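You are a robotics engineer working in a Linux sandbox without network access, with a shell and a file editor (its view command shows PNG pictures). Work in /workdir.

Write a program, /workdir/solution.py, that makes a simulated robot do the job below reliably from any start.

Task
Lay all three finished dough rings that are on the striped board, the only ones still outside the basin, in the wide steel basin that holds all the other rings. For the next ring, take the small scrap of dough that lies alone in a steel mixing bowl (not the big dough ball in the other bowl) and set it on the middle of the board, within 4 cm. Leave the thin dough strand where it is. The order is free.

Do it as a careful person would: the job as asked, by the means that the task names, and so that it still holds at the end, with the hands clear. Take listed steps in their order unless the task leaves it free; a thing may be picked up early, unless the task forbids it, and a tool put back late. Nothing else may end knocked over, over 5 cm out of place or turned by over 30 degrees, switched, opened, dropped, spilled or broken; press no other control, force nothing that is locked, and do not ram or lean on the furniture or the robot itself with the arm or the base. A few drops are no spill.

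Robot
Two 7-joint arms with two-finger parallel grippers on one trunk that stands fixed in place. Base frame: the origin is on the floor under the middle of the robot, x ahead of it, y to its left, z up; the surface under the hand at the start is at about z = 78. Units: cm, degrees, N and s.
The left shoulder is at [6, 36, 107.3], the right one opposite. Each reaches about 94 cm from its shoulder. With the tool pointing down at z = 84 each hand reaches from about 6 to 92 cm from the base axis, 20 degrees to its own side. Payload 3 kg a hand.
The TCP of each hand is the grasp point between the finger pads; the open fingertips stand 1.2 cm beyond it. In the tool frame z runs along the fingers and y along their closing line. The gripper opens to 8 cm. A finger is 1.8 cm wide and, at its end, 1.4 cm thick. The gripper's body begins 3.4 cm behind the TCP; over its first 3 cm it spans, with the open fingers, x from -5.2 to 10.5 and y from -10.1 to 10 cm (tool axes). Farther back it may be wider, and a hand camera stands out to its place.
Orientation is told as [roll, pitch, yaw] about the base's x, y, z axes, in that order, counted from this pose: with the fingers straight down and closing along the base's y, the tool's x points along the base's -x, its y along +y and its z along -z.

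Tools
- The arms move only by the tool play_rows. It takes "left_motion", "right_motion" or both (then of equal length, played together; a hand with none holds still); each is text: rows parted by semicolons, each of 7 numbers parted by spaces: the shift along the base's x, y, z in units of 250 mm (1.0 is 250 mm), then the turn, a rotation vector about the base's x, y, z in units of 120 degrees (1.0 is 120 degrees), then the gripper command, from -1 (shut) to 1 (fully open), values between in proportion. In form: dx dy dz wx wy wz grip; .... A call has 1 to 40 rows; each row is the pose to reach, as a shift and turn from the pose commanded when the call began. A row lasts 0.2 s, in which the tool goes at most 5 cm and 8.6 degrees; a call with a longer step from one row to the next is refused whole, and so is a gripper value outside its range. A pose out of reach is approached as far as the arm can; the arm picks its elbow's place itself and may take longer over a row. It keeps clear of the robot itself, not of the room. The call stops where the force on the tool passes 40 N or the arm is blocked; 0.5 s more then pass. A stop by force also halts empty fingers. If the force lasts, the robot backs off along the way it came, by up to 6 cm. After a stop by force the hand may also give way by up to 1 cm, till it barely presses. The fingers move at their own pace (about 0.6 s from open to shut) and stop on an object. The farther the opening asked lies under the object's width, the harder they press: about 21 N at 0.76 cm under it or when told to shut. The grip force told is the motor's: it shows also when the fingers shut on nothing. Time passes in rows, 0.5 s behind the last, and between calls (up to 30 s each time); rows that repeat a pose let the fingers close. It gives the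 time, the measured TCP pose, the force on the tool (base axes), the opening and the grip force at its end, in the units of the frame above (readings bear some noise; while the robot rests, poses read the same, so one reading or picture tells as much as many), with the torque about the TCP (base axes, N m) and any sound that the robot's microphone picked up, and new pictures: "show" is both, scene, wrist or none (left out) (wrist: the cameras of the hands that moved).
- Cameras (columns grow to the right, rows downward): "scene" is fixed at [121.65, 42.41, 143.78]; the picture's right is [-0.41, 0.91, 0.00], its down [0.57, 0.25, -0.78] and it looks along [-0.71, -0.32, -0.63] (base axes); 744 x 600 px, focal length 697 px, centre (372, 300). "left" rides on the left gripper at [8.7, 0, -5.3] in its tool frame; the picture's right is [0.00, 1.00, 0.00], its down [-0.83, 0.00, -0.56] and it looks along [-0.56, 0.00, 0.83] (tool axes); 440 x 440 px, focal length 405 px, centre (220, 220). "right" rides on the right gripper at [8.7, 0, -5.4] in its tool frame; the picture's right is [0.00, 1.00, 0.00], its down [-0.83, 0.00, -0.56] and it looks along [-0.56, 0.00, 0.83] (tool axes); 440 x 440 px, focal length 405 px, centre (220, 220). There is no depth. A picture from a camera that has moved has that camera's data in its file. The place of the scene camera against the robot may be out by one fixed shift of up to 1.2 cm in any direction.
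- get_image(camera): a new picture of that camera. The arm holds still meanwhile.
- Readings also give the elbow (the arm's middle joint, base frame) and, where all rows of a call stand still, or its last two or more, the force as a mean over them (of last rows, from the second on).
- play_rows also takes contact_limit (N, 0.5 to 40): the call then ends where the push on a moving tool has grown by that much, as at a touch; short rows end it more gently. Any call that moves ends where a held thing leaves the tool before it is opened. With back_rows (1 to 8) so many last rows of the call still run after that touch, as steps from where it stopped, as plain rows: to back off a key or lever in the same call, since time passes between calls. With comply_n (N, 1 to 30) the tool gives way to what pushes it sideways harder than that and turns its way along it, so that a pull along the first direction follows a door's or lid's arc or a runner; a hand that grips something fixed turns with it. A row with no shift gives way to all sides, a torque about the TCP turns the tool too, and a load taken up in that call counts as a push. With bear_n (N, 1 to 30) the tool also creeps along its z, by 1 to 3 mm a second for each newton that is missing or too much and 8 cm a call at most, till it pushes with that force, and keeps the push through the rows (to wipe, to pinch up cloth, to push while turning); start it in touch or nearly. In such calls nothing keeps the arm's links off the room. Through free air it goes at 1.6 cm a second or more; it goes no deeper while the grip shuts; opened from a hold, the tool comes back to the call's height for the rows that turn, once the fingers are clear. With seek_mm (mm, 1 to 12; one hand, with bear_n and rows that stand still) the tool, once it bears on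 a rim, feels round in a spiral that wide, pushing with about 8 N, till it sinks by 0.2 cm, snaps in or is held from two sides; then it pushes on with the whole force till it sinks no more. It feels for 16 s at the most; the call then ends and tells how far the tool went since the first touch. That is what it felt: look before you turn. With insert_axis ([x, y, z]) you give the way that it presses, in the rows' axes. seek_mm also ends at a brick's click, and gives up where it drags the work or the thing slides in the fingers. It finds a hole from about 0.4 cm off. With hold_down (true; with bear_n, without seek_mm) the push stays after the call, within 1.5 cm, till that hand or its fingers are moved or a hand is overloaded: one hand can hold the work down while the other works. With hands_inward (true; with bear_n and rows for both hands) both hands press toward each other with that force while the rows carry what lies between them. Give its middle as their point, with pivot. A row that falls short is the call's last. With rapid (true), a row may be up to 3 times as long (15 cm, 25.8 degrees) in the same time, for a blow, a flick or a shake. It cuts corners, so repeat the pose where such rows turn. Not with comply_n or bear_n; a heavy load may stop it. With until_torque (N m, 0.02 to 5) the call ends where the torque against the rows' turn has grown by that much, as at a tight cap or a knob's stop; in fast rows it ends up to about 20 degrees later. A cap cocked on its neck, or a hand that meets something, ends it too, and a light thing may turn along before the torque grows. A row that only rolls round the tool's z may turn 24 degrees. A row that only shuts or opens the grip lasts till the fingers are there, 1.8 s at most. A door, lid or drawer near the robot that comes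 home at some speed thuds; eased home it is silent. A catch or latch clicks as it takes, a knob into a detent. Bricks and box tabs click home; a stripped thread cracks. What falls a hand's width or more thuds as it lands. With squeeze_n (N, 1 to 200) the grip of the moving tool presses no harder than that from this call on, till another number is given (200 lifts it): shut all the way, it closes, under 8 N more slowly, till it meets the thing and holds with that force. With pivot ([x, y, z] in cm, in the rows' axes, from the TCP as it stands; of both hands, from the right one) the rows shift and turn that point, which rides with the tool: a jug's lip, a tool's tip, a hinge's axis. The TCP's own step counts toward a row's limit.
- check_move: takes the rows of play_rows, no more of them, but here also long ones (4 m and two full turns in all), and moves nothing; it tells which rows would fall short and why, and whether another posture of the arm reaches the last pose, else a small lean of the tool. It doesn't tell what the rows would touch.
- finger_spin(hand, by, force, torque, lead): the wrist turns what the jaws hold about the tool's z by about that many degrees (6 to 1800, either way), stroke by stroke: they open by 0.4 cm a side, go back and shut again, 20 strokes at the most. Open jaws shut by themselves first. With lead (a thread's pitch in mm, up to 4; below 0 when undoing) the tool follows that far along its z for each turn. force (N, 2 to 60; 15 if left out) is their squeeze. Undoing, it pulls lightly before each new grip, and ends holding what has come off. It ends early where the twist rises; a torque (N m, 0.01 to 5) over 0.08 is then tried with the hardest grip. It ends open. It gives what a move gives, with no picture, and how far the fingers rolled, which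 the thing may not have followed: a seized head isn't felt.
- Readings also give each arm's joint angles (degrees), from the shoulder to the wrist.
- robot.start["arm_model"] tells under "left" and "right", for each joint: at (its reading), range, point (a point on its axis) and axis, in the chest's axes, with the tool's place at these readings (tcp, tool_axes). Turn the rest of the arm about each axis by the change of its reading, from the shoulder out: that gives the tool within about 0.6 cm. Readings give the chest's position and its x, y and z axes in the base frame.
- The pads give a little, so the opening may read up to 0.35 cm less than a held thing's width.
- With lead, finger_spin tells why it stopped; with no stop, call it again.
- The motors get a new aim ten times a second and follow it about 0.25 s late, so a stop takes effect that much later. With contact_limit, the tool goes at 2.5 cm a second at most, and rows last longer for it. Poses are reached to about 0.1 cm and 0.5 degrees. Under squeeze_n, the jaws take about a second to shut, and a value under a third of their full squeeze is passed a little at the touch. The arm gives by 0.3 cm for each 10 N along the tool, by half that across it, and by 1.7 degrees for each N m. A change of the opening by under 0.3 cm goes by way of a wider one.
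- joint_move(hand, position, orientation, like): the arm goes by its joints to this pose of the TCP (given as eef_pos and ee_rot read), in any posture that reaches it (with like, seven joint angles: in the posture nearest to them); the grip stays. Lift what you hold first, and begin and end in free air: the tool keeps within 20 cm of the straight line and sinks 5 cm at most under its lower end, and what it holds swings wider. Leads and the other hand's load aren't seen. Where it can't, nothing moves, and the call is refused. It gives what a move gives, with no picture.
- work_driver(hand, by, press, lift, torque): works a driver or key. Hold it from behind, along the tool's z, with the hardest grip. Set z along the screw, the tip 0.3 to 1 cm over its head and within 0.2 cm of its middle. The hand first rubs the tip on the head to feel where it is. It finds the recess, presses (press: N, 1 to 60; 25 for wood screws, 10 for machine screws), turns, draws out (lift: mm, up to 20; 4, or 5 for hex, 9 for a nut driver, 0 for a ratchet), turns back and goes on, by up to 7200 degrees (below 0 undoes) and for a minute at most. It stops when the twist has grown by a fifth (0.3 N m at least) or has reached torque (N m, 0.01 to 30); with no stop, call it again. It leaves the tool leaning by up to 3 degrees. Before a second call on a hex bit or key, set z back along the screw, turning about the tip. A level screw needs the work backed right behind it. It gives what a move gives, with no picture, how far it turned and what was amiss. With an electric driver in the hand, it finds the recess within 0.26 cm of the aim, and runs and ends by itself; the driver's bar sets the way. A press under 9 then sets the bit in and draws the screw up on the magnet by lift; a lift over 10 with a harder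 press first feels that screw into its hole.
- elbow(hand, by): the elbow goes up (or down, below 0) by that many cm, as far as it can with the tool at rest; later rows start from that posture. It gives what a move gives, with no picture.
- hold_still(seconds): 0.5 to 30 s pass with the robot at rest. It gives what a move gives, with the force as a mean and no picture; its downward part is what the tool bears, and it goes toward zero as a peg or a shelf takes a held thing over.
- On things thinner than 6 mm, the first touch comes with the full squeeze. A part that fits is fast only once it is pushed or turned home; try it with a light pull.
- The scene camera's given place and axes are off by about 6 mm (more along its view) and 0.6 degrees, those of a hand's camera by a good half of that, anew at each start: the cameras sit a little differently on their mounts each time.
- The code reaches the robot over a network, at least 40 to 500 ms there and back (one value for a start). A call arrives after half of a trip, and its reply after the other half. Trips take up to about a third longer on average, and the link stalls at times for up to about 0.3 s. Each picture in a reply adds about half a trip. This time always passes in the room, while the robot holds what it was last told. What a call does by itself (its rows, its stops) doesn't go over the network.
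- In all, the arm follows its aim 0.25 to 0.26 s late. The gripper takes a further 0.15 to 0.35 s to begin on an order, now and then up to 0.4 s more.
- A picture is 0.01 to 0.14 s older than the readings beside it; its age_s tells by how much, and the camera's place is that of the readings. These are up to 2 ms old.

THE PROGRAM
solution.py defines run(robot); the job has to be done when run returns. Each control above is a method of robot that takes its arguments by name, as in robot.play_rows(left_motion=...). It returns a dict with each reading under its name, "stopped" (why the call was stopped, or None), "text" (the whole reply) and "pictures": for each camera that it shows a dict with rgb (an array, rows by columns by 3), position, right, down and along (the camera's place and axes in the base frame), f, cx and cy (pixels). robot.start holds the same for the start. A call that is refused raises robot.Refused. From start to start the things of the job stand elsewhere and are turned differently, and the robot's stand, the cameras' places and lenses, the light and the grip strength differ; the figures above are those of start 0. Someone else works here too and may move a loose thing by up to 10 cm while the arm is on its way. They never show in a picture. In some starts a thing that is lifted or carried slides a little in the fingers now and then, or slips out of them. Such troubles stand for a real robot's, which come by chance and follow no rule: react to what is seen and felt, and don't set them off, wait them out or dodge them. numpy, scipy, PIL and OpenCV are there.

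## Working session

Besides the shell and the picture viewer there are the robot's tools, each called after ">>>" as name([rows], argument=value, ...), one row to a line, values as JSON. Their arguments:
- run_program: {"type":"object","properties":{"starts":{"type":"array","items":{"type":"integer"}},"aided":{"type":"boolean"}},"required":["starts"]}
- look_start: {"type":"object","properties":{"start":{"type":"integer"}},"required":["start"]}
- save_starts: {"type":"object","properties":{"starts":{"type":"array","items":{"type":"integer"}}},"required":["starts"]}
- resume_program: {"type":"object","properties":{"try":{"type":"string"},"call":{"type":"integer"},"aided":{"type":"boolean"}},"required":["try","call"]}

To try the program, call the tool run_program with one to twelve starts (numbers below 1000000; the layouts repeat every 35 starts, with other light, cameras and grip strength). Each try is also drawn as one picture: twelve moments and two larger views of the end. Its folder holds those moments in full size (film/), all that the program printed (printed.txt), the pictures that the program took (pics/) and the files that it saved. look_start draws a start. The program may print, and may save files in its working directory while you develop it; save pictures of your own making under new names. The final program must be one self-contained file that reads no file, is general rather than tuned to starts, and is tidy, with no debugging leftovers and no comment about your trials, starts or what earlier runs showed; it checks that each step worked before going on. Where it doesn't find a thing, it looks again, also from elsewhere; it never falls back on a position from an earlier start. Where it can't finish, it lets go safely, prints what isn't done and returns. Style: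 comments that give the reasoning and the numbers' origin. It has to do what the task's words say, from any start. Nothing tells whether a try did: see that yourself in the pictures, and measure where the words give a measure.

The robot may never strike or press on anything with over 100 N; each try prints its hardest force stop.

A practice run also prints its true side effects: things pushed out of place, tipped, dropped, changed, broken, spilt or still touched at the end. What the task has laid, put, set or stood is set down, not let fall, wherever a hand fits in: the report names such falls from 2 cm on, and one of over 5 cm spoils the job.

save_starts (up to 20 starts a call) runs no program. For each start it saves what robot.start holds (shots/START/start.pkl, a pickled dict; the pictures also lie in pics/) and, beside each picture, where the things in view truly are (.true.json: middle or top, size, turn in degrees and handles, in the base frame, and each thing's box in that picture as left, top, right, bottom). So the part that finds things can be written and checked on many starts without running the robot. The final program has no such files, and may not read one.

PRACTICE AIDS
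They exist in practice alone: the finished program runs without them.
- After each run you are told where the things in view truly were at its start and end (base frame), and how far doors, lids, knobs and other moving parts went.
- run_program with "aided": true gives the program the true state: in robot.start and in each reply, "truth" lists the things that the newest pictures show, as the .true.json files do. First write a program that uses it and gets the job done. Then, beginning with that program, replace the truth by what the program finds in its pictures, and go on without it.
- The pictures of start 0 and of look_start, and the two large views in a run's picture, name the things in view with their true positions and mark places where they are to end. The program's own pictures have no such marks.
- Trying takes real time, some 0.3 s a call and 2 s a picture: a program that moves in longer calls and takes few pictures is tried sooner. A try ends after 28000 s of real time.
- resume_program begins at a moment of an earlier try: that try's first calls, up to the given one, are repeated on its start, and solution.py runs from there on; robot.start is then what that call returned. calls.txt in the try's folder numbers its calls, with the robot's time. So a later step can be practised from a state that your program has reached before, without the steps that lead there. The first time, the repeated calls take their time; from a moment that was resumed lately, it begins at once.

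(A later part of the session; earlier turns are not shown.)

>>> run_program(starts=[25,26,27,28,29,30,31,32,33,34,35,36], aided=false)

```text
start 25: the program ran to its end; ended at 268 s after 152 calls; force stops 0; side effects: none; picture: runs/021_start25/film.png
truly, at the start (base frame, cm): dough scrap middle [71.2, 18.1, 79.2]; striped board top [44.0, 13.0, 79.6], turned 90.0 degrees; dough ring middle [42.0, 4.0, 79.8]; basin top [68.7, -22.5, 78.4], turned 90.0 degrees; dough ring middle [49.0, 7.0, 79.8]; dough ring middle [38.0, 9.0, 79.8]; dough strand middle [38.9, 22.0, 79.8]; striped board middle [44.0, 12.7, 78.8], turned 90.0 degrees; wide steel basin middle [68.7, -22.5, 82.0], turned 90.0 degrees; dough ring middle [66.7, -31.4, 78.6]; dough ring middle [66.1, -33.8, 78.6]; steel mixing bowl middle [71.0, 18.0, 82.1], turned 90.0 degrees; dough ring middle [69.4, -31.9, 78.6]; dough ring middle [66.6, -36.3, 78.6]; dough ring middle [68.6, -34.2, 78.6]; steel mixing bowl middle [56.0, 42.5, 82.1], turned 90.0 degrees
truly, at the end (base frame, cm): dough scrap middle [43.6, 12.6, 80.4]; striped board top [44.0, 13.0, 79.6], turned 90.0 degrees; dough ring middle [65.1, -22.6, 78.6]; basin top [68.7, -22.5, 78.4], turned 90.0 degrees; dough ring middle [68.9, -22.5, 78.6]; dough ring middle [72.5, -22.3, 78.6]; wide steel basin middle [52.5, -59.8, 82.0], turned 90.0 degrees
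truly, parts that move: hanging ring turns from -1 (shut) to 100 (open) degrees: -0.4 at the start, -0.4 to -0.2 on the way, -0.4 at the end
Done: three rings laid in the basin, and the scrap set on the middle of the board.

start 26: the program ran to its end; ended at 316 s after 172 calls; force stops 0; side effects: none; picture: runs/021_start26/film.png
truly, at the start (base frame, cm): dough scrap middle [71.2, 23.1, 79.2]; striped board top [44.0, 18.0, 79.6], turned 90.0 degrees; dough ring middle [42.0, 9.0, 79.8]; basin top [68.7, -17.5, 78.4], turned 90.0 degrees; dough ring middle [49.0, 12.0, 79.8]; dough ring middle [38.0, 14.0, 79.8]; steel mixing bowl middle [56.0, 47.5, 82.1], turned 90.0 degrees; wide steel basin middle [68.7, -17.5, 82.0], turned 90.0 degrees; dough ball middle [56.5, 47.0, 80.5]; steel mixing bowl middle [71.0, 23.0, 82.1], turned 90.0 degrees; hanging ring middle [44.3, 1.5, 78.5], turned to -0.4 degrees (shut -1.0, open 100.0); dough strand middle [38.9, 27.0, 79.8]; dough ring middle [66.7, -26.4, 78.6]; dough ring middle [66.1, -28.8, 78.6]; dough ring middle [68.8, -5.9, 78.6]; dough ring middle [67.7, -3.5, 78.6]
truly, at the end (base frame, cm): dough scrap middle [43.6, 17.6, 80.4]; striped board top [44.0, 18.0, 79.6], turned 90.0 degrees; dough ring middle [65.4, -17.5, 78.6]; basin top [68.7, -17.5, 78.4], turned 90.0 degrees; dough ring middle [68.8, -17.5, 78.6]; dough ring middle [71.9, -17.4, 78.6]
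truly, parts that move: hanging ring turns from -1 (shut) to 100 (open) degrees: -0.4 at the start, -0.4 to -0.2 on the way, -0.4 at the end
Done: three rings laid in the basin, and the scrap set on the middle of the board.

start 27: the program ran to its end; ended at 316 s after 158 calls; force stops 0; side effects: none; picture: runs/021_start27/film.png
truly, at the start (base frame, cm): dough scrap middle [71.2, 23.1, 79.2]; striped board top [44.0, 18.0, 79.6], turned 90.0 degrees; dough ring middle [42.0, 9.0, 79.8]; basin top [68.7, -17.5, 78.4], turned 90.0 degrees; dough ring middle [49.0, 12.0, 79.8]; dough ring middle [38.0, 14.0, 79.8]; steel mixing bowl middle [71.0, 23.0, 82.1], turned 90.0 degrees; steel mixing bowl middle [56.0, 47.5, 82.1], turned 90.0 degrees; wide steel basin middle [68.7, -17.5, 82.0], turned 90.0 degrees; dough ball middle [56.5, 47.0, 80.5]; dough ring middle [66.7, -26.4, 78.6]; dough ring middle [66.1, -28.8, 78.6]; striped board middle [44.0, 17.7, 78.8], turned 90.0 degrees; dough ring middle [66.6, -31.3, 78.6]; dough ring middle [69.4, -26.8, 78.6]; dough ring middle [68.6, -29.2, 78.6]
truly, at the end (base frame, cm): dough scrap middle [43.3, 17.9, 80.4]; striped board top [44.0, 18.0, 79.6], turned 90.0 degrees; dough ring middle [64.5, -17.8, 78.6]; basin top [68.7, -17.5, 78.4], turned 90.0 degrees; dough ring middle [68.5, -17.8, 78.6]; dough ring middle [72.6, -17.7, 78.6]
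truly, parts that move: hanging ring turns from -1 (shut) to 100 (open) degrees: -0.4 at the start, -0.4 to -0.2 on the way, -0.4 at the end
Done: three rings laid in the basin, and the scrap set on the middle of the board.

start 28: the program ran to its end; ended at 305 s after 175 calls; force stops 0; side effects: none; picture: runs/021_start28/film.png
truly, at the start (base frame, cm): dough scrap middle [71.2, 23.1, 79.2]; striped board top [44.0, 18.0, 79.6], turned 90.0 degrees; dough ring middle [42.0, 9.0, 79.8]; basin top [68.7, -17.5, 78.4], turned 90.0 degrees; dough ring middle [49.0, 12.0, 79.8]; dough ring middle [38.0, 14.0, 79.8]; dough strand middle [38.9, 27.0, 79.8]; striped board middle [44.0, 17.7, 78.8], turned 90.0 degrees; wide steel basin middle [68.7, -17.5, 82.0], turned 90.0 degrees; steel mixing bowl middle [56.0, 47.5, 82.1], turned 90.0 degrees; dough ring middle [66.7, -26.4, 78.6]; dough ball middle [56.5, 47.0, 80.5]; dough ring middle [66.1, -28.8, 78.6]; steel mixing bowl middle [71.0, 23.0, 82.1], turned 90.0 degrees; dough ring middle [68.8, -5.9, 78.6]; dough ring middle [69.4, -26.8, 78.6]
truly, at the end (base frame, cm): dough scrap middle [43.2, 17.8, 80.4]; striped board top [44.0, 18.0, 79.6], turned 90.0 degrees; dough ring middle [64.6, -17.6, 78.7]; basin top [68.7, -17.5, 78.4], turned 90.0 degrees; dough ring middle [68.7, -17.5, 78.6]; dough ring middle [72.7, -17.5, 78.6]
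truly, parts that move: hanging ring turns from -1 (shut) to 100 (open) degrees: -0.4 at the start, -0.4 to -0.2 on the way, -0.4 at the end
Done: three rings laid in the basin, and the scrap set on the middle of the board.

start 29: the program ran to its end; ended at 267 s after 152 calls; force stops 0; side effects: none; picture: runs/021_start29/film.png
truly, at the start (base frame, cm): dough scrap middle [71.2, 23.1, 79.2]; striped board top [44.0, 18.0, 79.6], turned 90.0 degrees; dough ring middle [42.0, 9.0, 79.8]; basin top [68.7, -17.5, 78.4], turned 90.0 degrees; dough ring middle [49.0, 12.0, 79.8]; dough ring middle [38.0, 14.0, 79.8]; steel mixing bowl middle [56.0, 47.5, 82.1], turned 90.0 degrees; dough ball middle [56.5, 47.0, 80.5]; steel mixing bowl middle [71.0, 23.0, 82.1], turned 90.0 degrees; wide steel basin middle [68.7, -17.5, 82.0], turned 90.0 degrees; dough strand middle [38.9, 27.0, 79.8]; dough ring middle [68.8, -5.9, 78.6]; dough ring middle [67.7, -3.5, 78.6]; dough ring middle [66.7, -26.4, 78.6]; dough ring middle [70.1, -4.0, 78.6]; dough ring middle [71.7, -6.0, 78.6]
truly, at the end (base frame, cm): dough scrap middle [43.7, 18.1, 80.4]; striped board top [44.0, 18.0, 79.6], turned 90.0 degrees; dough ring middle [65.0, -17.7, 78.6]; basin top [68.7, -17.5, 78.4], turned 90.0 degrees; dough ring middle [68.6, -17.7, 78.6]; dough ring middle [72.6, -17.6, 78.6]
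truly, parts that move: hanging ring turns from -1 (shut) to 100 (open) degrees: -0.4 at the start, -0.4 to -0.2 on the way, -0.4 at the end
Done: three rings laid in the basin, and the scrap set on the middle of the board.

start 30: the program ran to its end; ended at 363 s after 181 calls; force stops 0; side effects: ring is still touched; picture: runs/021_start30/film.png
truly, at the start (base frame, cm): dough scrap middle [71.2, 23.1, 79.2]; striped board top [44.0, 18.0, 79.6], turned 90.0 degrees; dough ring middle [42.0, 9.0, 79.8]; basin top [68.7, -17.5, 78.4], turned 90.0 degrees; dough ring middle [49.0, 12.0, 79.8]; dough ring middle [38.0, 14.0, 79.8]; wide steel basin middle [68.7, -17.5, 82.0], turned 90.0 degrees; steel mixing bowl middle [56.0, 47.5, 82.1], turned 90.0 degrees; dough ring middle [66.7, -26.4, 78.6]; dough ring middle [66.1, -28.8, 78.6]; dough ball middle [56.5, 47.0, 80.5]; hanging ring middle [44.3, 1.5, 78.5], turned to -0.4 degrees (shut -1.0, open 100.0); dough ring middle [66.6, -31.3, 78.6]; dough ring middle [69.4, -26.8, 78.6]; dough ring middle [68.6, -29.2, 78.6]; dough strand middle [38.9, 27.0, 79.8]
truly, at the end (base frame, cm): dough scrap middle [43.8, 17.9, 80.5]; striped board top [44.0, 18.0, 79.6], turned 90.0 degrees; dough ring middle [64.9, -17.6, 78.6]; basin top [68.7, -17.5, 78.4], turned 90.0 degrees; dough ring middle [68.8, -17.5, 78.6]; dough ring middle [27.9, -57.6, 118.1]
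truly, parts that move: hanging ring turns from -1 (shut) to 100 (open) degrees: -0.4 at the start, -0.4 to -0.2 on the way, -0.4 at the end
Not done: the rings: 2 of 3 were set down in the basin; no other is to be seen outside it

start 31: the program ran to its end; ended at 265 s after 152 calls; force stops 0; side effects: none; picture: runs/021_start31/film.png
truly, at the start (base frame, cm): dough scrap middle [71.2, 23.1, 79.2]; striped board top [44.0, 18.0, 79.6], turned 90.0 degrees; dough ring middle [42.0, 9.0, 79.8]; basin top [68.7, -17.5, 78.4], turned 90.0 degrees; dough ring middle [49.0, 12.0, 79.8]; dough ring middle [38.0, 14.0, 79.8]; steel mixing bowl middle [56.0, 47.5, 82.1], turned 90.0 degrees; dough strand middle [38.9, 27.0, 79.8]; steel mixing bowl middle [71.0, 23.0, 82.1], turned 90.0 degrees; dough ball middle [56.5, 47.0, 80.5]; striped board middle [44.0, 17.7, 78.8], turned 90.0 degrees; wide steel basin middle [68.7, -17.5, 82.0], turned 90.0 degrees; dough ring middle [66.7, -26.4, 78.6]; dough ring middle [66.1, -28.8, 78.6]; dough ring middle [66.6, -31.3, 78.6]; dough ring middle [69.4, -26.9, 78.6]
truly, at the end (base frame, cm): dough scrap middle [43.5, 18.1, 80.4]; striped board top [44.0, 18.0, 79.6], turned 90.0 degrees; dough ring middle [65.1, -17.3, 78.6]; basin top [68.7, -17.5, 78.4], turned 90.0 degrees; dough ring middle [69.1, -17.5, 78.6]; dough ring middle [72.9, -17.5, 78.6]
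truly, parts that move: hanging ring turns from -1 (shut) to 100 (open) degrees: -0.4 at the start, -0.4 to -0.2 on the way, -0.4 at the end
Done: three rings laid in the basin, and the scrap set on the middle of the board.

start 32: the program ran to its end; ended at 311 s after 153 calls; force stops 0; side effects: none; picture: runs/021_start32/film.png
truly, at the start (base frame, cm): dough scrap middle [71.2, 23.1, 79.2]; striped board top [44.0, 18.0, 79.6], turned 90.0 degrees; dough ring middle [42.0, 9.0, 79.8]; basin top [68.7, -17.5, 78.4], turned 90.0 degrees; dough ring middle [49.0, 12.0, 79.8]; dough ring middle [38.0, 14.0, 79.8]; steel mixing bowl middle [71.0, 23.0, 82.1], turned 90.0 degrees; steel mixing bowl middle [56.0, 47.5, 82.1], turned 90.0 degrees; dough ball middle [56.5, 47.0, 80.5]; wide steel basin middle [68.7, -17.5, 82.0], turned 90.0 degrees; dough ring middle [66.7, -26.4, 78.6]; dough ring middle [69.4, -26.9, 78.6]; dough ring middle [66.1, -28.8, 78.6]; dough ring middle [71.8, -25.8, 78.6]; dough ring middle [68.6, -29.2, 78.6]; dough ring middle [73.9, -24.7, 78.6]
truly, at the end (base frame, cm): dough scrap middle [43.7, 17.8, 80.4]; striped board top [44.0, 18.0, 79.6], turned 90.0 degrees; dough ring middle [65.0, -17.2, 78.6]; basin top [68.7, -17.5, 78.4], turned 90.0 degrees; dough ring middle [69.0, -17.2, 78.6]; dough ring middle [72.9, -17.1, 78.6]
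truly, parts that move: hanging ring turns from -1 (shut) to 100 (open) degrees: -0.4 at the start, -0.4 to -0.2 on the way, -0.4 at the end
Done: three rings laid in the basin, and the scrap set on the middle of the board.

start 33: the program ran to its end; ended at 267 s after 152 calls; force stops 0; side effects: none; picture: runs/021_start33/film.png
truly, at the start (base frame, cm): dough scrap middle [71.2, 23.1, 79.2]; striped board top [44.0, 18.0, 79.6], turned 90.0 degrees; dough ring middle [42.0, 9.0, 79.8]; basin top [68.7, -17.5, 78.4], turned 90.0 degrees; dough ring middle [49.0, 12.0, 79.8]; dough ring middle [38.0, 14.0, 79.8]; wide steel basin middle [68.7, -17.5, 82.0], turned 90.0 degrees; steel mixing bowl middle [56.0, 47.5, 82.1], turned 90.0 degrees; dough strand middle [38.9, 27.0, 79.8]; steel mixing bowl middle [71.0, 23.0, 82.1], turned 90.0 degrees; dough ring middle [68.8, -5.9, 78.6]; dough ring middle [67.7, -3.6, 78.6]; striped board middle [44.0, 17.7, 78.8], turned 90.0 degrees; dough ring middle [66.7, -26.4, 78.6]; dough ball middle [56.5, 47.0, 80.5]; dough ring middle [70.1, -4.0, 78.6]
truly, at the end (base frame, cm): dough scrap middle [43.7, 17.8, 80.4]; striped board top [44.0, 18.0, 79.6], turned 90.0 degrees; dough ring middle [65.1, -17.5, 78.6]; basin top [68.7, -17.5, 78.4], turned 90.0 degrees; dough ring middle [68.7, -17.6, 78.6]; dough ring middle [72.7, -17.5, 78.6]
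truly, parts that move: hanging ring turns from -1 (shut) to 100 (open) degrees: -0.4 at the start, -0.4 to -0.2 on the way, -0.4 at the end
Done: three rings laid in the basin, and the scrap set on the middle of the board.

start 34: the program ran to its end; ended at 250 s after 147 calls; force stops 0; side effects: none; picture: runs/021_start34/film.png
truly, at the start (base frame, cm): dough scrap middle [71.2, 23.1, 79.2]; striped board top [44.0, 18.0, 79.6], turned 90.0 degrees; dough ring middle [42.0, 9.0, 79.8]; basin top [68.7, -17.5, 78.4], turned 90.0 degrees; dough ring middle [49.0, 12.0, 79.8]; dough ring middle [38.0, 14.0, 79.8]; steel mixing bowl middle [71.0, 23.0, 82.1], turned 90.0 degrees; steel mixing bowl middle [56.0, 47.5, 82.1], turned 90.0 degrees; wide steel basin middle [68.7, -17.5, 82.0], turned 90.0 degrees; dough ball middle [56.5, 47.0, 80.5]; striped board middle [44.0, 17.7, 78.8], turned 90.0 degrees; dough ring middle [66.7, -26.4, 78.6]; dough ring middle [66.1, -28.8, 78.6]; dough ring middle [69.4, -26.8, 78.6]; dough ring middle [66.6, -31.3, 78.6]; dough ring middle [68.6, -29.2, 78.6]
truly, at the end (base frame, cm): dough scrap middle [43.4, 17.7, 80.4]; striped board top [44.0, 18.0, 79.6], turned 90.0 degrees; dough ring middle [64.9, -17.6, 79.3]; basin top [68.7, -17.5, 78.4], turned 90.0 degrees; dough ring middle [68.6, -17.6, 78.6]; dough ring middle [72.4, -17.6, 78.6]
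truly, parts that move: hanging ring turns from -1 (shut) to 100 (open) degrees: -0.4 at the start, -0.4 to -0.2 on the way, -0.4 at the end
Done: three rings laid in the basin, and the scrap set on the middle of the board.

start 35: the program ran to its end; ended at 256 s after 150 calls; force stops 0; side effects: none; picture: runs/021_start35/film.png
truly, at the start (base frame, cm): dough scrap middle [71.2, 33.1, 79.2]; striped board top [44.0, 28.0, 79.6], turned 90.0 degrees; dough ring middle [42.0, 19.0, 79.8]; basin top [68.7, -7.5, 78.4], turned 90.0 degrees; dough ring middle [49.0, 22.0, 79.8]; dough ring middle [38.0, 24.0, 79.8]; dough strand middle [38.9, 37.0, 79.8]; steel mixing bowl middle [56.0, 57.5, 82.1], turned 90.0 degrees; striped board middle [44.0, 27.7, 78.8], turned 90.0 degrees; dough ball middle [56.5, 57.0, 80.5]; steel mixing bowl middle [71.0, 33.0, 82.1], turned 90.0 degrees; wide steel basin middle [68.7, -7.5, 82.0], turned 90.0 degrees; dough ring middle [66.7, -16.4, 78.6]; dough ring middle [66.1, -18.8, 78.6]; dough ring middle [69.4, -16.8, 78.6]; dough ring middle [68.6, -19.2, 78.6]
truly, at the end (base frame, cm): dough scrap middle [43.4, 27.8, 80.4]; striped board top [44.0, 28.0, 79.6], turned 90.0 degrees; dough ring middle [64.6, -7.4, 78.6]; basin top [68.7, -7.5, 78.4], turned 90.0 degrees; dough ring middle [68.7, -7.5, 78.6]; dough ring middle [72.7, -7.5, 78.6]
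truly, parts that move: hanging ring turns from -1 (shut) to 100 (open) degrees: -0.4 at the start, -0.4 to -0.2 on the way, -0.4 at the end
Done: three rings laid in the basin, and the scrap set on the middle of the board.

start 36: the program ran to its end; ended at 268 s after 153 calls; force stops 0; side effects: none; picture: runs/021_start36/film.png
truly, at the start (base frame, cm): dough scrap middle [71.2, 28.1, 79.2]; striped board top [44.0, 23.0, 79.6], turned 90.0 degrees; dough ring middle [42.0, 14.0, 79.8]; basin top [68.7, -12.5, 78.4], turned 90.0 degrees; dough ring middle [49.0, 17.0, 79.8]; dough ring middle [38.0, 19.0, 79.8]; steel mixing bowl middle [56.0, 52.5, 82.1], turned 90.0 degrees; steel mixing bowl middle [71.0, 28.0, 82.1], turned 90.0 degrees; dough ball middle [56.5, 52.0, 80.5]; dough strand middle [38.9, 32.0, 79.8]; striped board middle [44.0, 22.7, 78.8], turned 90.0 degrees; wide steel basin middle [68.7, -12.5, 82.0], turned 90.0 degrees; dough ring middle [66.7, -21.4, 78.6]; dough ring middle [66.1, -23.8, 78.6]; dough ring middle [66.6, -26.3, 78.6]; dough ring middle [69.4, -21.8, 78.6]
truly, at the end (base frame, cm): dough scrap middle [43.4, 22.6, 80.4]; striped board top [44.0, 23.0, 79.6], turned 90.0 degrees; dough ring middle [65.5, -12.2, 78.6]; basin top [68.7, -12.6, 78.4], turned 90.0 degrees; dough ring middle [69.2, -12.3, 78.6]; dough ring middle [73.1, -12.4, 78.6]
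truly, parts that move: hanging ring turns from -1 (shut) to 100 (open) degrees: -0.4 at the start, -0.4 to -0.2 on the way, -0.4 at the end
Done: three rings laid in the basin, and the scrap set on the middle of the board.
```

```bash
cd /workdir; ls runs/021_start30 runs/021_start30/pics | head -120; cut -c1-170 runs/021_start30/calls.txt | head -200
```

```text
runs/021_start30:
calls.txt
film
film.png
pics
printed.txt
solution.py

runs/021_start30/pics:
000_left.json
000_left.png
000_right.json
000_right.png
000_scene.json
000_scene.png
006_left.json
006_left.png
007_right.json
007_right.png
008_scene.json
008_scene.png
012_right.json
012_right.png
013_scene.json
013_scene.png
015_right.json
015_right.png
016_scene.json
016_scene.png
018_right.json
018_right.png
025_right.json
025_right.png
030_right.json
030_right.png
034_right.json
034_right.png
038_scene.json
038_scene.png
039_right.json
039_right.png
045_right.json
045_right.png
049_right.json
049_right.png
054_right.json
054_right.png
055_scene.json
055_scene.png
057_right.json
057_right.png
064_right.json
064_right.png
069_right.json
069_right.png
072_right.json
072_right.png
077_scene.json
077_scene.png
078_right.json
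078_right.png
084_right.json
084_right.png
088_right.json
088_right.png
092_right.json
092_right.png
093_scene.json
093_scene.png
095_right.json
095_right.png
101_right.json
101_right.png
106_right.json
106_right.png
112_right.json
112_right.png
115_scene.json
115_scene.png
116_right.json
116_right.png
124_right.json
124_right.png
128_right.json
128_right.png
136_right.json
136_right.png
152_right.json
152_right.png
153_scene.json
153_scene.png
155_right.json
155_right.png
156_scene.json
156_scene.png
159_left.json
159_left.png
162_left.json
162_left.png
164_left.json
164_left.png
168_right.json
168_right.png
170_right.json
170_right.png
173_left.json
173_left.png
174_scene.json
174_scene.png
176_left.json
176_left.png
177_scene.json
177_scene.png
179_left.json
179_left.png
184_left.json
184_left.png
189_left.json
189_left.png
192_left.json
1 1.5 s play_rows
2 3.9 s play_rows
3 5.7 s play_rows
4 8.1 s play_rows
5 8.4 s get_image
6 9.5 s get_image
7 10.4 s get_image
8 15.2 s play_rows
9 17.3 s play_rows
10 17.6 s get_image
11 18.5 s get_image
12 22.9 s play_rows
13 23.3 s get_image
14 24.3 s get_image
15 28.6 s play_rows
16 29.0 s get_image
17 30.0 s check_move
18 31.9 s play_rows
19 34.3 s play_rows
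20 38.3 s play_rows
21 38.6 s get_image
22 40.2 s play_rows
23 42.8 s play_rows
24 43.8 s play_rows
25 44.3 s get_image
26 46.8 s play_rows
27 49.8 s play_rows
28 50.2 s get_image
29 52.4 s play_rows
30 56.0 s play_rows
31 56.3 s get_image
32 57.1 s get_image
33 64.7 s play_rows
34 67.6 s play_rows
35 68.6 s play_rows
36 69.5 s play_rows
37 69.9 s get_image
38 72.0 s play_rows
39 74.6 s play_rows
40 74.9 s get_image
41 76.7 s play_rows
42 82.0 s play_rows
43 82.4 s get_image
44 83.5 s get_image
45 87.8 s play_rows
46 88.1 s get_image
47 89.3 s check_move
48 90.7 s play_rows
49 92.7 s play_rows
50 96.7 s play_rows
51 97.0 s get_image
52 98.6 s play_rows
53 101.0 s play_rows
54 102.0 s play_rows
55 102.3 s get_image
56 104.3 s play_rows
57 107.3 s play_rows
58 107.5 s get_image
59 109.7 s play_rows
60 113.6 s play_rows
61 113.9 s get_image
62 114.7 s get_image
63 118.2 s play_rows
64 123.0 s play_rows
65 125.8 s play_rows
66 126.8 s play_rows
67 127.1 s get_image
68 129.3 s play_rows
69 131.9 s play_rows
70 132.2 s get_image
71 133.9 s play_rows
72 139.1 s play_rows
73 139.4 s get_image
74 140.5 s get_image
75 144.6 s play_rows
76 144.9 s get_image
77 146.2 s check_move
78 148.0 s play_rows
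79 150.8 s play_rows
80 154.8 s play_rows
81 155.1 s get_image
82 156.7 s play_rows
83 159.1 s play_rows
84 160.1 s play_rows
85 160.4 s get_image
86 161.8 s play_rows
87 163.0 s play_rows
88 164.8 s play_rows
89 167.8 s play_rows
90 168.0 s get_image
91 170.2 s play_rows
92 174.5 s play_rows
93 174.8 s get_image
94 175.5 s get_image
95 179.1 s play_rows
96 183.9 s play_rows
97 184.9 s play_rows
98 187.7 s play_rows
99 188.7 s play_rows
100 189.7 s play_rows
101 190.1 s get_image
102 192.2 s play_rows
103 194.9 s play_rows
104 195.2 s get_image
105 197.1 s play_rows
106 200.1 s play_rows
107 201.1 s play_rows
108 203.3 s play_rows
109 205.2 s play_rows
110 207.8 s play_rows
111 208.2 s get_image
112 210.0 s play_rows
113 211.0 s play_rows
114 214.0 s play_rows
115 215.0 s play_rows
116 216.0 s play_rows
117 216.9 s play_rows
118 217.9 s play_rows
119 218.9 s play_rows
120 219.9 s play_rows
121 222.2 s play_rows
122 223.5 s play_rows
123 227.4 s play_rows
124 233.0 s play_rows
125 233.2 s get_image
126 234.4 s get_image
127 239.9 s play_rows
128 240.2 s get_image
129 241.1 s get_image
130 246.7 s play_rows
131 252.2 s play_rows
132 252.5 s get_image
133 256.9 s play_rows
134 257.3 s get_image
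135 262.5 s play_rows
136 262.9 s get_image
137 269.0 s play_rows
138 275.0 s play_rows
139 275.3 s get_image
140 280.3 s play_rows
141 280.6 s get_image
142 285.1 s play_rows
143 289.2 s play_rows
144 289.5 s get_image
145 290.8 s get_image
146 295.0 s play_rows
147 295.3 s get_image
148 296.1 s get_image
149 299.1 s play_rows
150 299.4 s get_image
151 300.6 s check_move
152 302.0 s play_rows
153 305.6 s play_rows
154 309.6 s play_rows
155 309.9 s get_image
156 311.4 s play_rows
157 315.7 s play_rows
158 316.7 s play_rows
159 317.0 s get_image
160 323.6 s play_rows
161 327.4 s play_rows
162 327.6 s get_image
163 329.5 s play_rows
164 333.2 s play_rows
165 333.5 s get_image
166 334.5 s get_image
167 339.2 s play_rows
168 342.2 s play_rows
169 343.2 s play_rows
170 344.1 s play_rows
171 345.1 s play_rows
172 346.1 s play_rows
173 346.4 s get_image
174 348.5 s play_rows
175 352.0 s play_rows
176 352.3 s get_image
177 353.8 s play_rows
178 356.8 s play_rows
179 357.1 s get_image
180 358.1 s get_image
181 363.0 s play_rows
```

View /workdir/runs/021_start30/film.png

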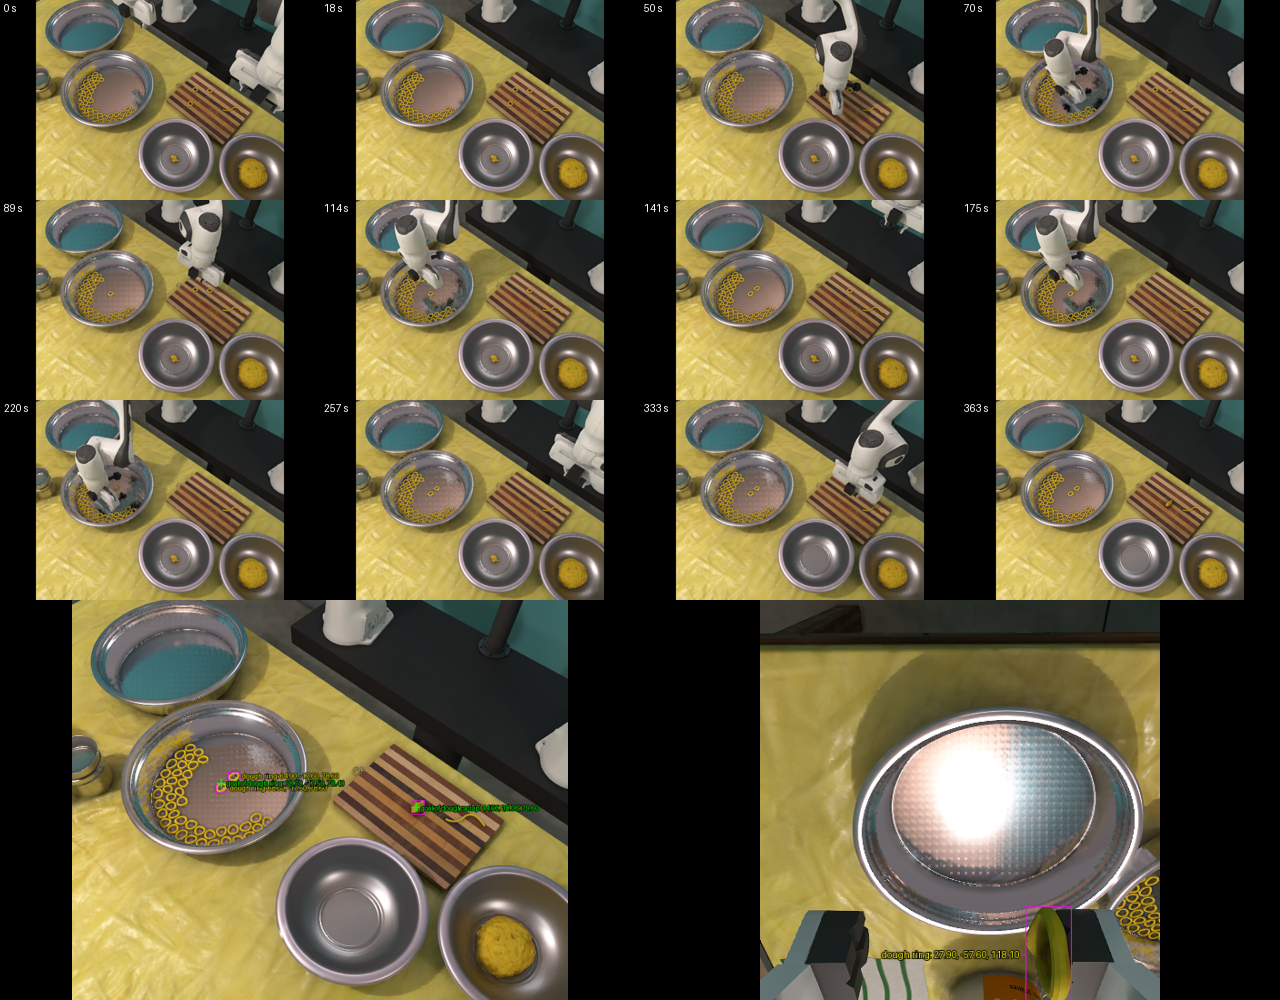

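```bash
cd /workdir; cat dev/sheet.py; python3 - <<'E'
from PIL import Image, ImageDraw
names=[95,101,106,112,116,124,128,136,152]
W=440
im=Image.new('RGB',(W*3,W*3))
for i,n in enumerate(names):
    p=Image.open(f'runs/021_start30/pics/{n:03d}_right.png').convert('RGB')
    ImageDraw.Draw(p).text((5,5),str(n),fill=(255,0,0))
    im.paste(p,((i%3)*W,(i//3)*W))
im.save('dev/t.png')
E
```

```text
import sys,glob,cv2,numpy as np,os
d=sys.argv[1]; pat=sys.argv[2] if len(sys.argv)>2 else 'left,right'; n=int(sys.argv[3]) if len(sys.argv)>3 else 6; sz=int(sys.argv[4]) if len(sys.argv)>4 else 300
lo=int(sys.argv[5]) if len(sys.argv)>5 else 1; hi=int(sys.argv[6]) if len(sys.argv)>6 else 9999
fs=sorted(f for f in glob.glob(d+'/pics/*.png') if any(p in os.path.basename(f) for p in pat.split(',')) and lo<=int(os.path.basename(f).split('_')[0])<=hi)
ims=[]
for f in fs:
    im=cv2.imread(f); im=cv2.resize(im,(sz,int(sz*im.shape[0]/im.shape[1])),interpolation=cv2.INTER_AREA); im=cv2.copyMakeBorder(im,0,sz-im.shape[0],0,0,0) if 'left' in pat or 'right' in pat else im
    cv2.putText(im,os.path.basename(f)[:-4],(3,14),0,0.5,(0,0,255),1); ims.append(im)
while len(ims)%n: ims.append(ims[0]*0)
cv2.imwrite('/workdir/dev/t.png',np.vstack([np.hstack(ims[i:i+n]) for i in range(0,len(ims),n)]))
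```

View /workdir/dev/t.png

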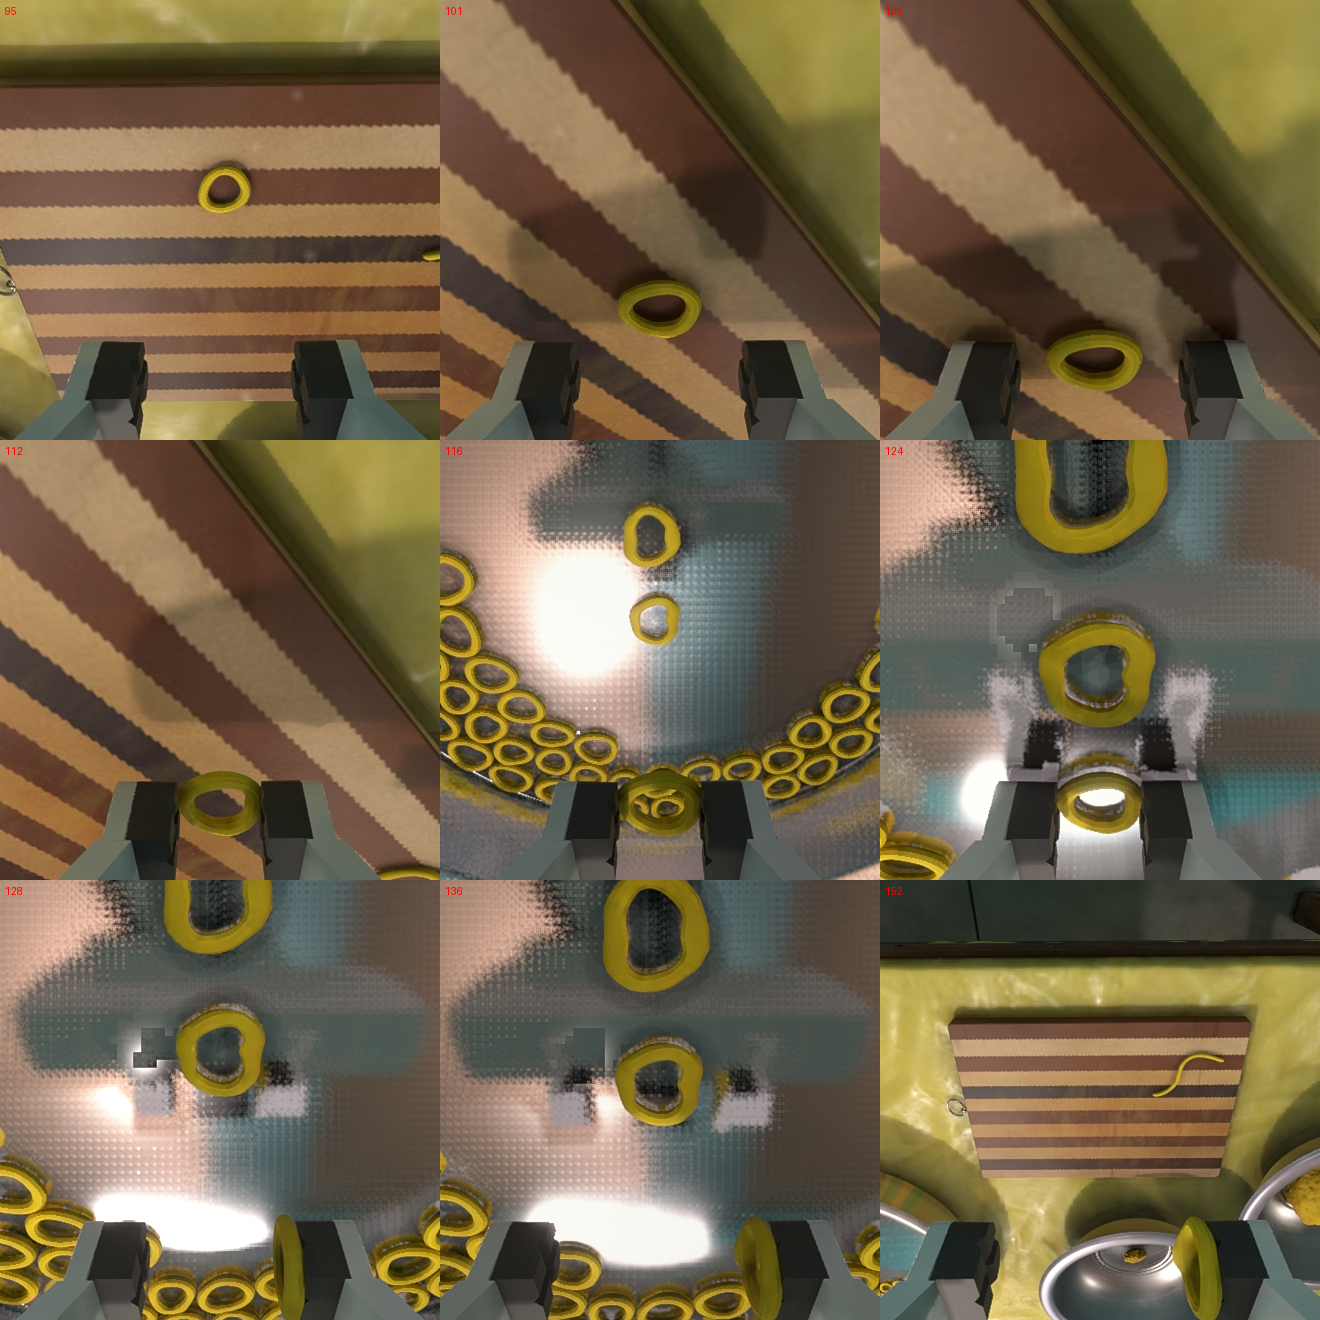

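```bash
cd /workdir; python3 dev/sheet.py runs/021_start34 right 6 260 1 150; ls runs/021_start34/pics | grep right.png | tr '\n' ' '
```

```text
000_right.png 007_right.png 012_right.png 015_right.png 018_right.png 025_right.png 030_right.png 034_right.png 039_right.png 044_right.png 048_right.png 052_right.png 055_right.png 062_right.png 069_right.png 073_right.png 078_right.png 086_right.png 090_right.png 094_right.png 097_right.png 103_right.png 109_right.png 112_right.png 117_right.png 123_right.png 126_right.png 130_right.png 
```

View /workdir/dev/t.png

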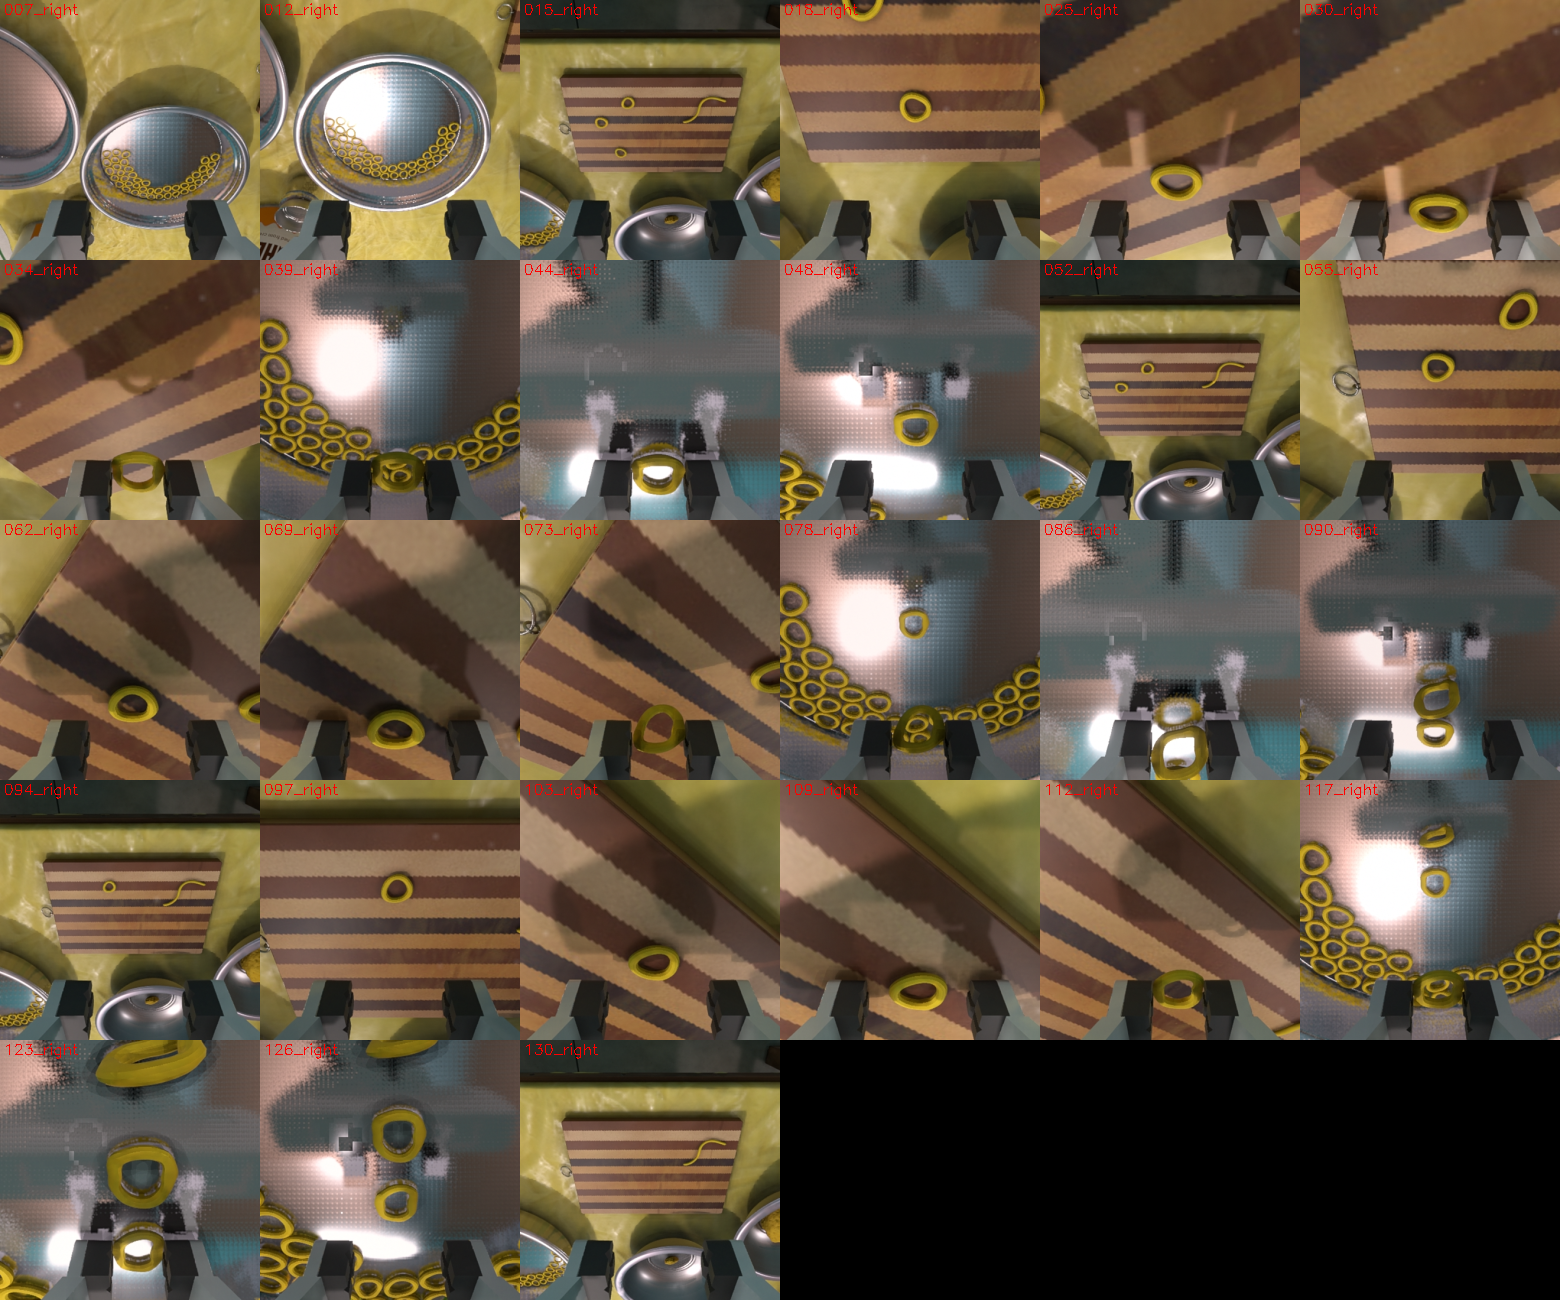

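```bash
cd /workdir; python3 - <<'E'
from PIL import Image, ImageDraw
names=[106,112,124,128,136,152]
im=Image.new('RGB',(1400,1260))
for i,n in enumerate(names):
    p=Image.open(f'runs/021_start30/pics/{n:03d}_right.png').convert('RGB').crop((120 if n<128 else 200,320,320 if n<128 else 400,440)).resize((700,420),Image.LANCZOS)
    p=p.point(lambda v:int(255*(v/255)**0.6))
    ImageDraw.Draw(p).text((5,5),str(n),fill=(255,0,0))
    im.paste(p,((i%2)*700,(i//2)*420))
im.save('dev/t.png')
E
cat dev/build.sh; cat dev/wrap.py
```

```text
#!/bin/bash
cd /workdir/dev; cat p1_head.py p2_see.py p3_do.py "$@" > ../solution.py; python3 -m py_compile ../solution.py && wc -l ../solution.py


# ---- development wrapper (not part of the final program)
import pickle, traceback, os
def log(*a):
    with open('log.txt','a') as f: print(*a,file=f)
np.set_printoptions(precision=2,suppress=True,linewidth=200)
def _short(x):
    if isinstance(x,Piece): return f'Piece({x.centre} w{x.width:.2f} l{x.length:.2f} a{x.area:.1f} h{int(x.holed)} c{int(x.cut)})'
    if isinstance(x,Vessel): return f'V({"B" if x.profile is BASIN else "b"}{x.centre} f{x.fit:.2f} d{x.dough:.0f})'
    if isinstance(x,Board): return f'Board({x.centre} {x.yaw} f{x.fit:.2f})'
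    if isinstance(x,(View,Rotation)): return ''
    if isinstance(x,Arm): return x.side
    if isinstance(x,Kind): return x.name
    if isinstance(x,Stance): return f'St({x.place} y{x.yaw} l{x.lean})'
    if isinstance(x,(list,tuple)): return '['+' '.join(_short(i) for i in x)+']'
    if isinstance(x,(float,np.floating)): return f'{x:.2f}'
    return str(x)
def _trace(cls,name):
    f=getattr(cls,name)
    def g(self,*a,**k):
        try: r=f(self,*a,**k)
        except Exception as e:
            log(' ',name,_short(a),'RAISED',repr(e)); raise
        log(' ',name,_short(a),'->',_short(r)); return r
    setattr(cls,name,g)
for n in 'pieces has_moved plan_grasp plan_spot lies_at pick rings_added piece_under set_down let_go next_ring find_scrap search withdraw'.split(): _trace(Job,n)
for c,n in ((View,'dough_between_fingers'),(Vessel,'find_again'),(Board,'find_again'),(Arm,'can_reach'),(Arm,'touch'),(Arm,'grip')): _trace(c,n)
class _Robot:
    def __init__(s,r): s.r=r; s.start=r.start; s.Refused=r.Refused; s.n=0; s.K={}
    def __getattr__(s,name):
        def f(**k):
            r=getattr(s.r,name)(**k); s.n+=1
            if name=='play_rows':
                h='left' if 'left_motion' in k else 'right'
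                log(s.n,h[0],'t',r['clock'],'rows',k[h+'_motion'].count(';')+1,'at',r[h+'_eef_pos'],r[h+'_ee_rot'],'F',r[h+'_contact_force'],'op',r[h+'_opening'],r[h+'_gripper_force'],'STOP '+r['stopped'][:90] if r['stopped'] else '')
            elif name=='get_image': log(s.n,'image',k['camera'])
            return r
        return f
_run=run
def run(robot):
    stock=Job.take_stock
    def ts(self,v): stock(self,v); log('STOCK',_short(self.board),_short(self.vessels),[(c.cast,c.shift) for c in self.cameras.values()])
    Job.take_stock=ts
    try: _run(_Robot(robot))
    except Exception: log(traceback.format_exc()); print(traceback.format_exc()[-600:])
```

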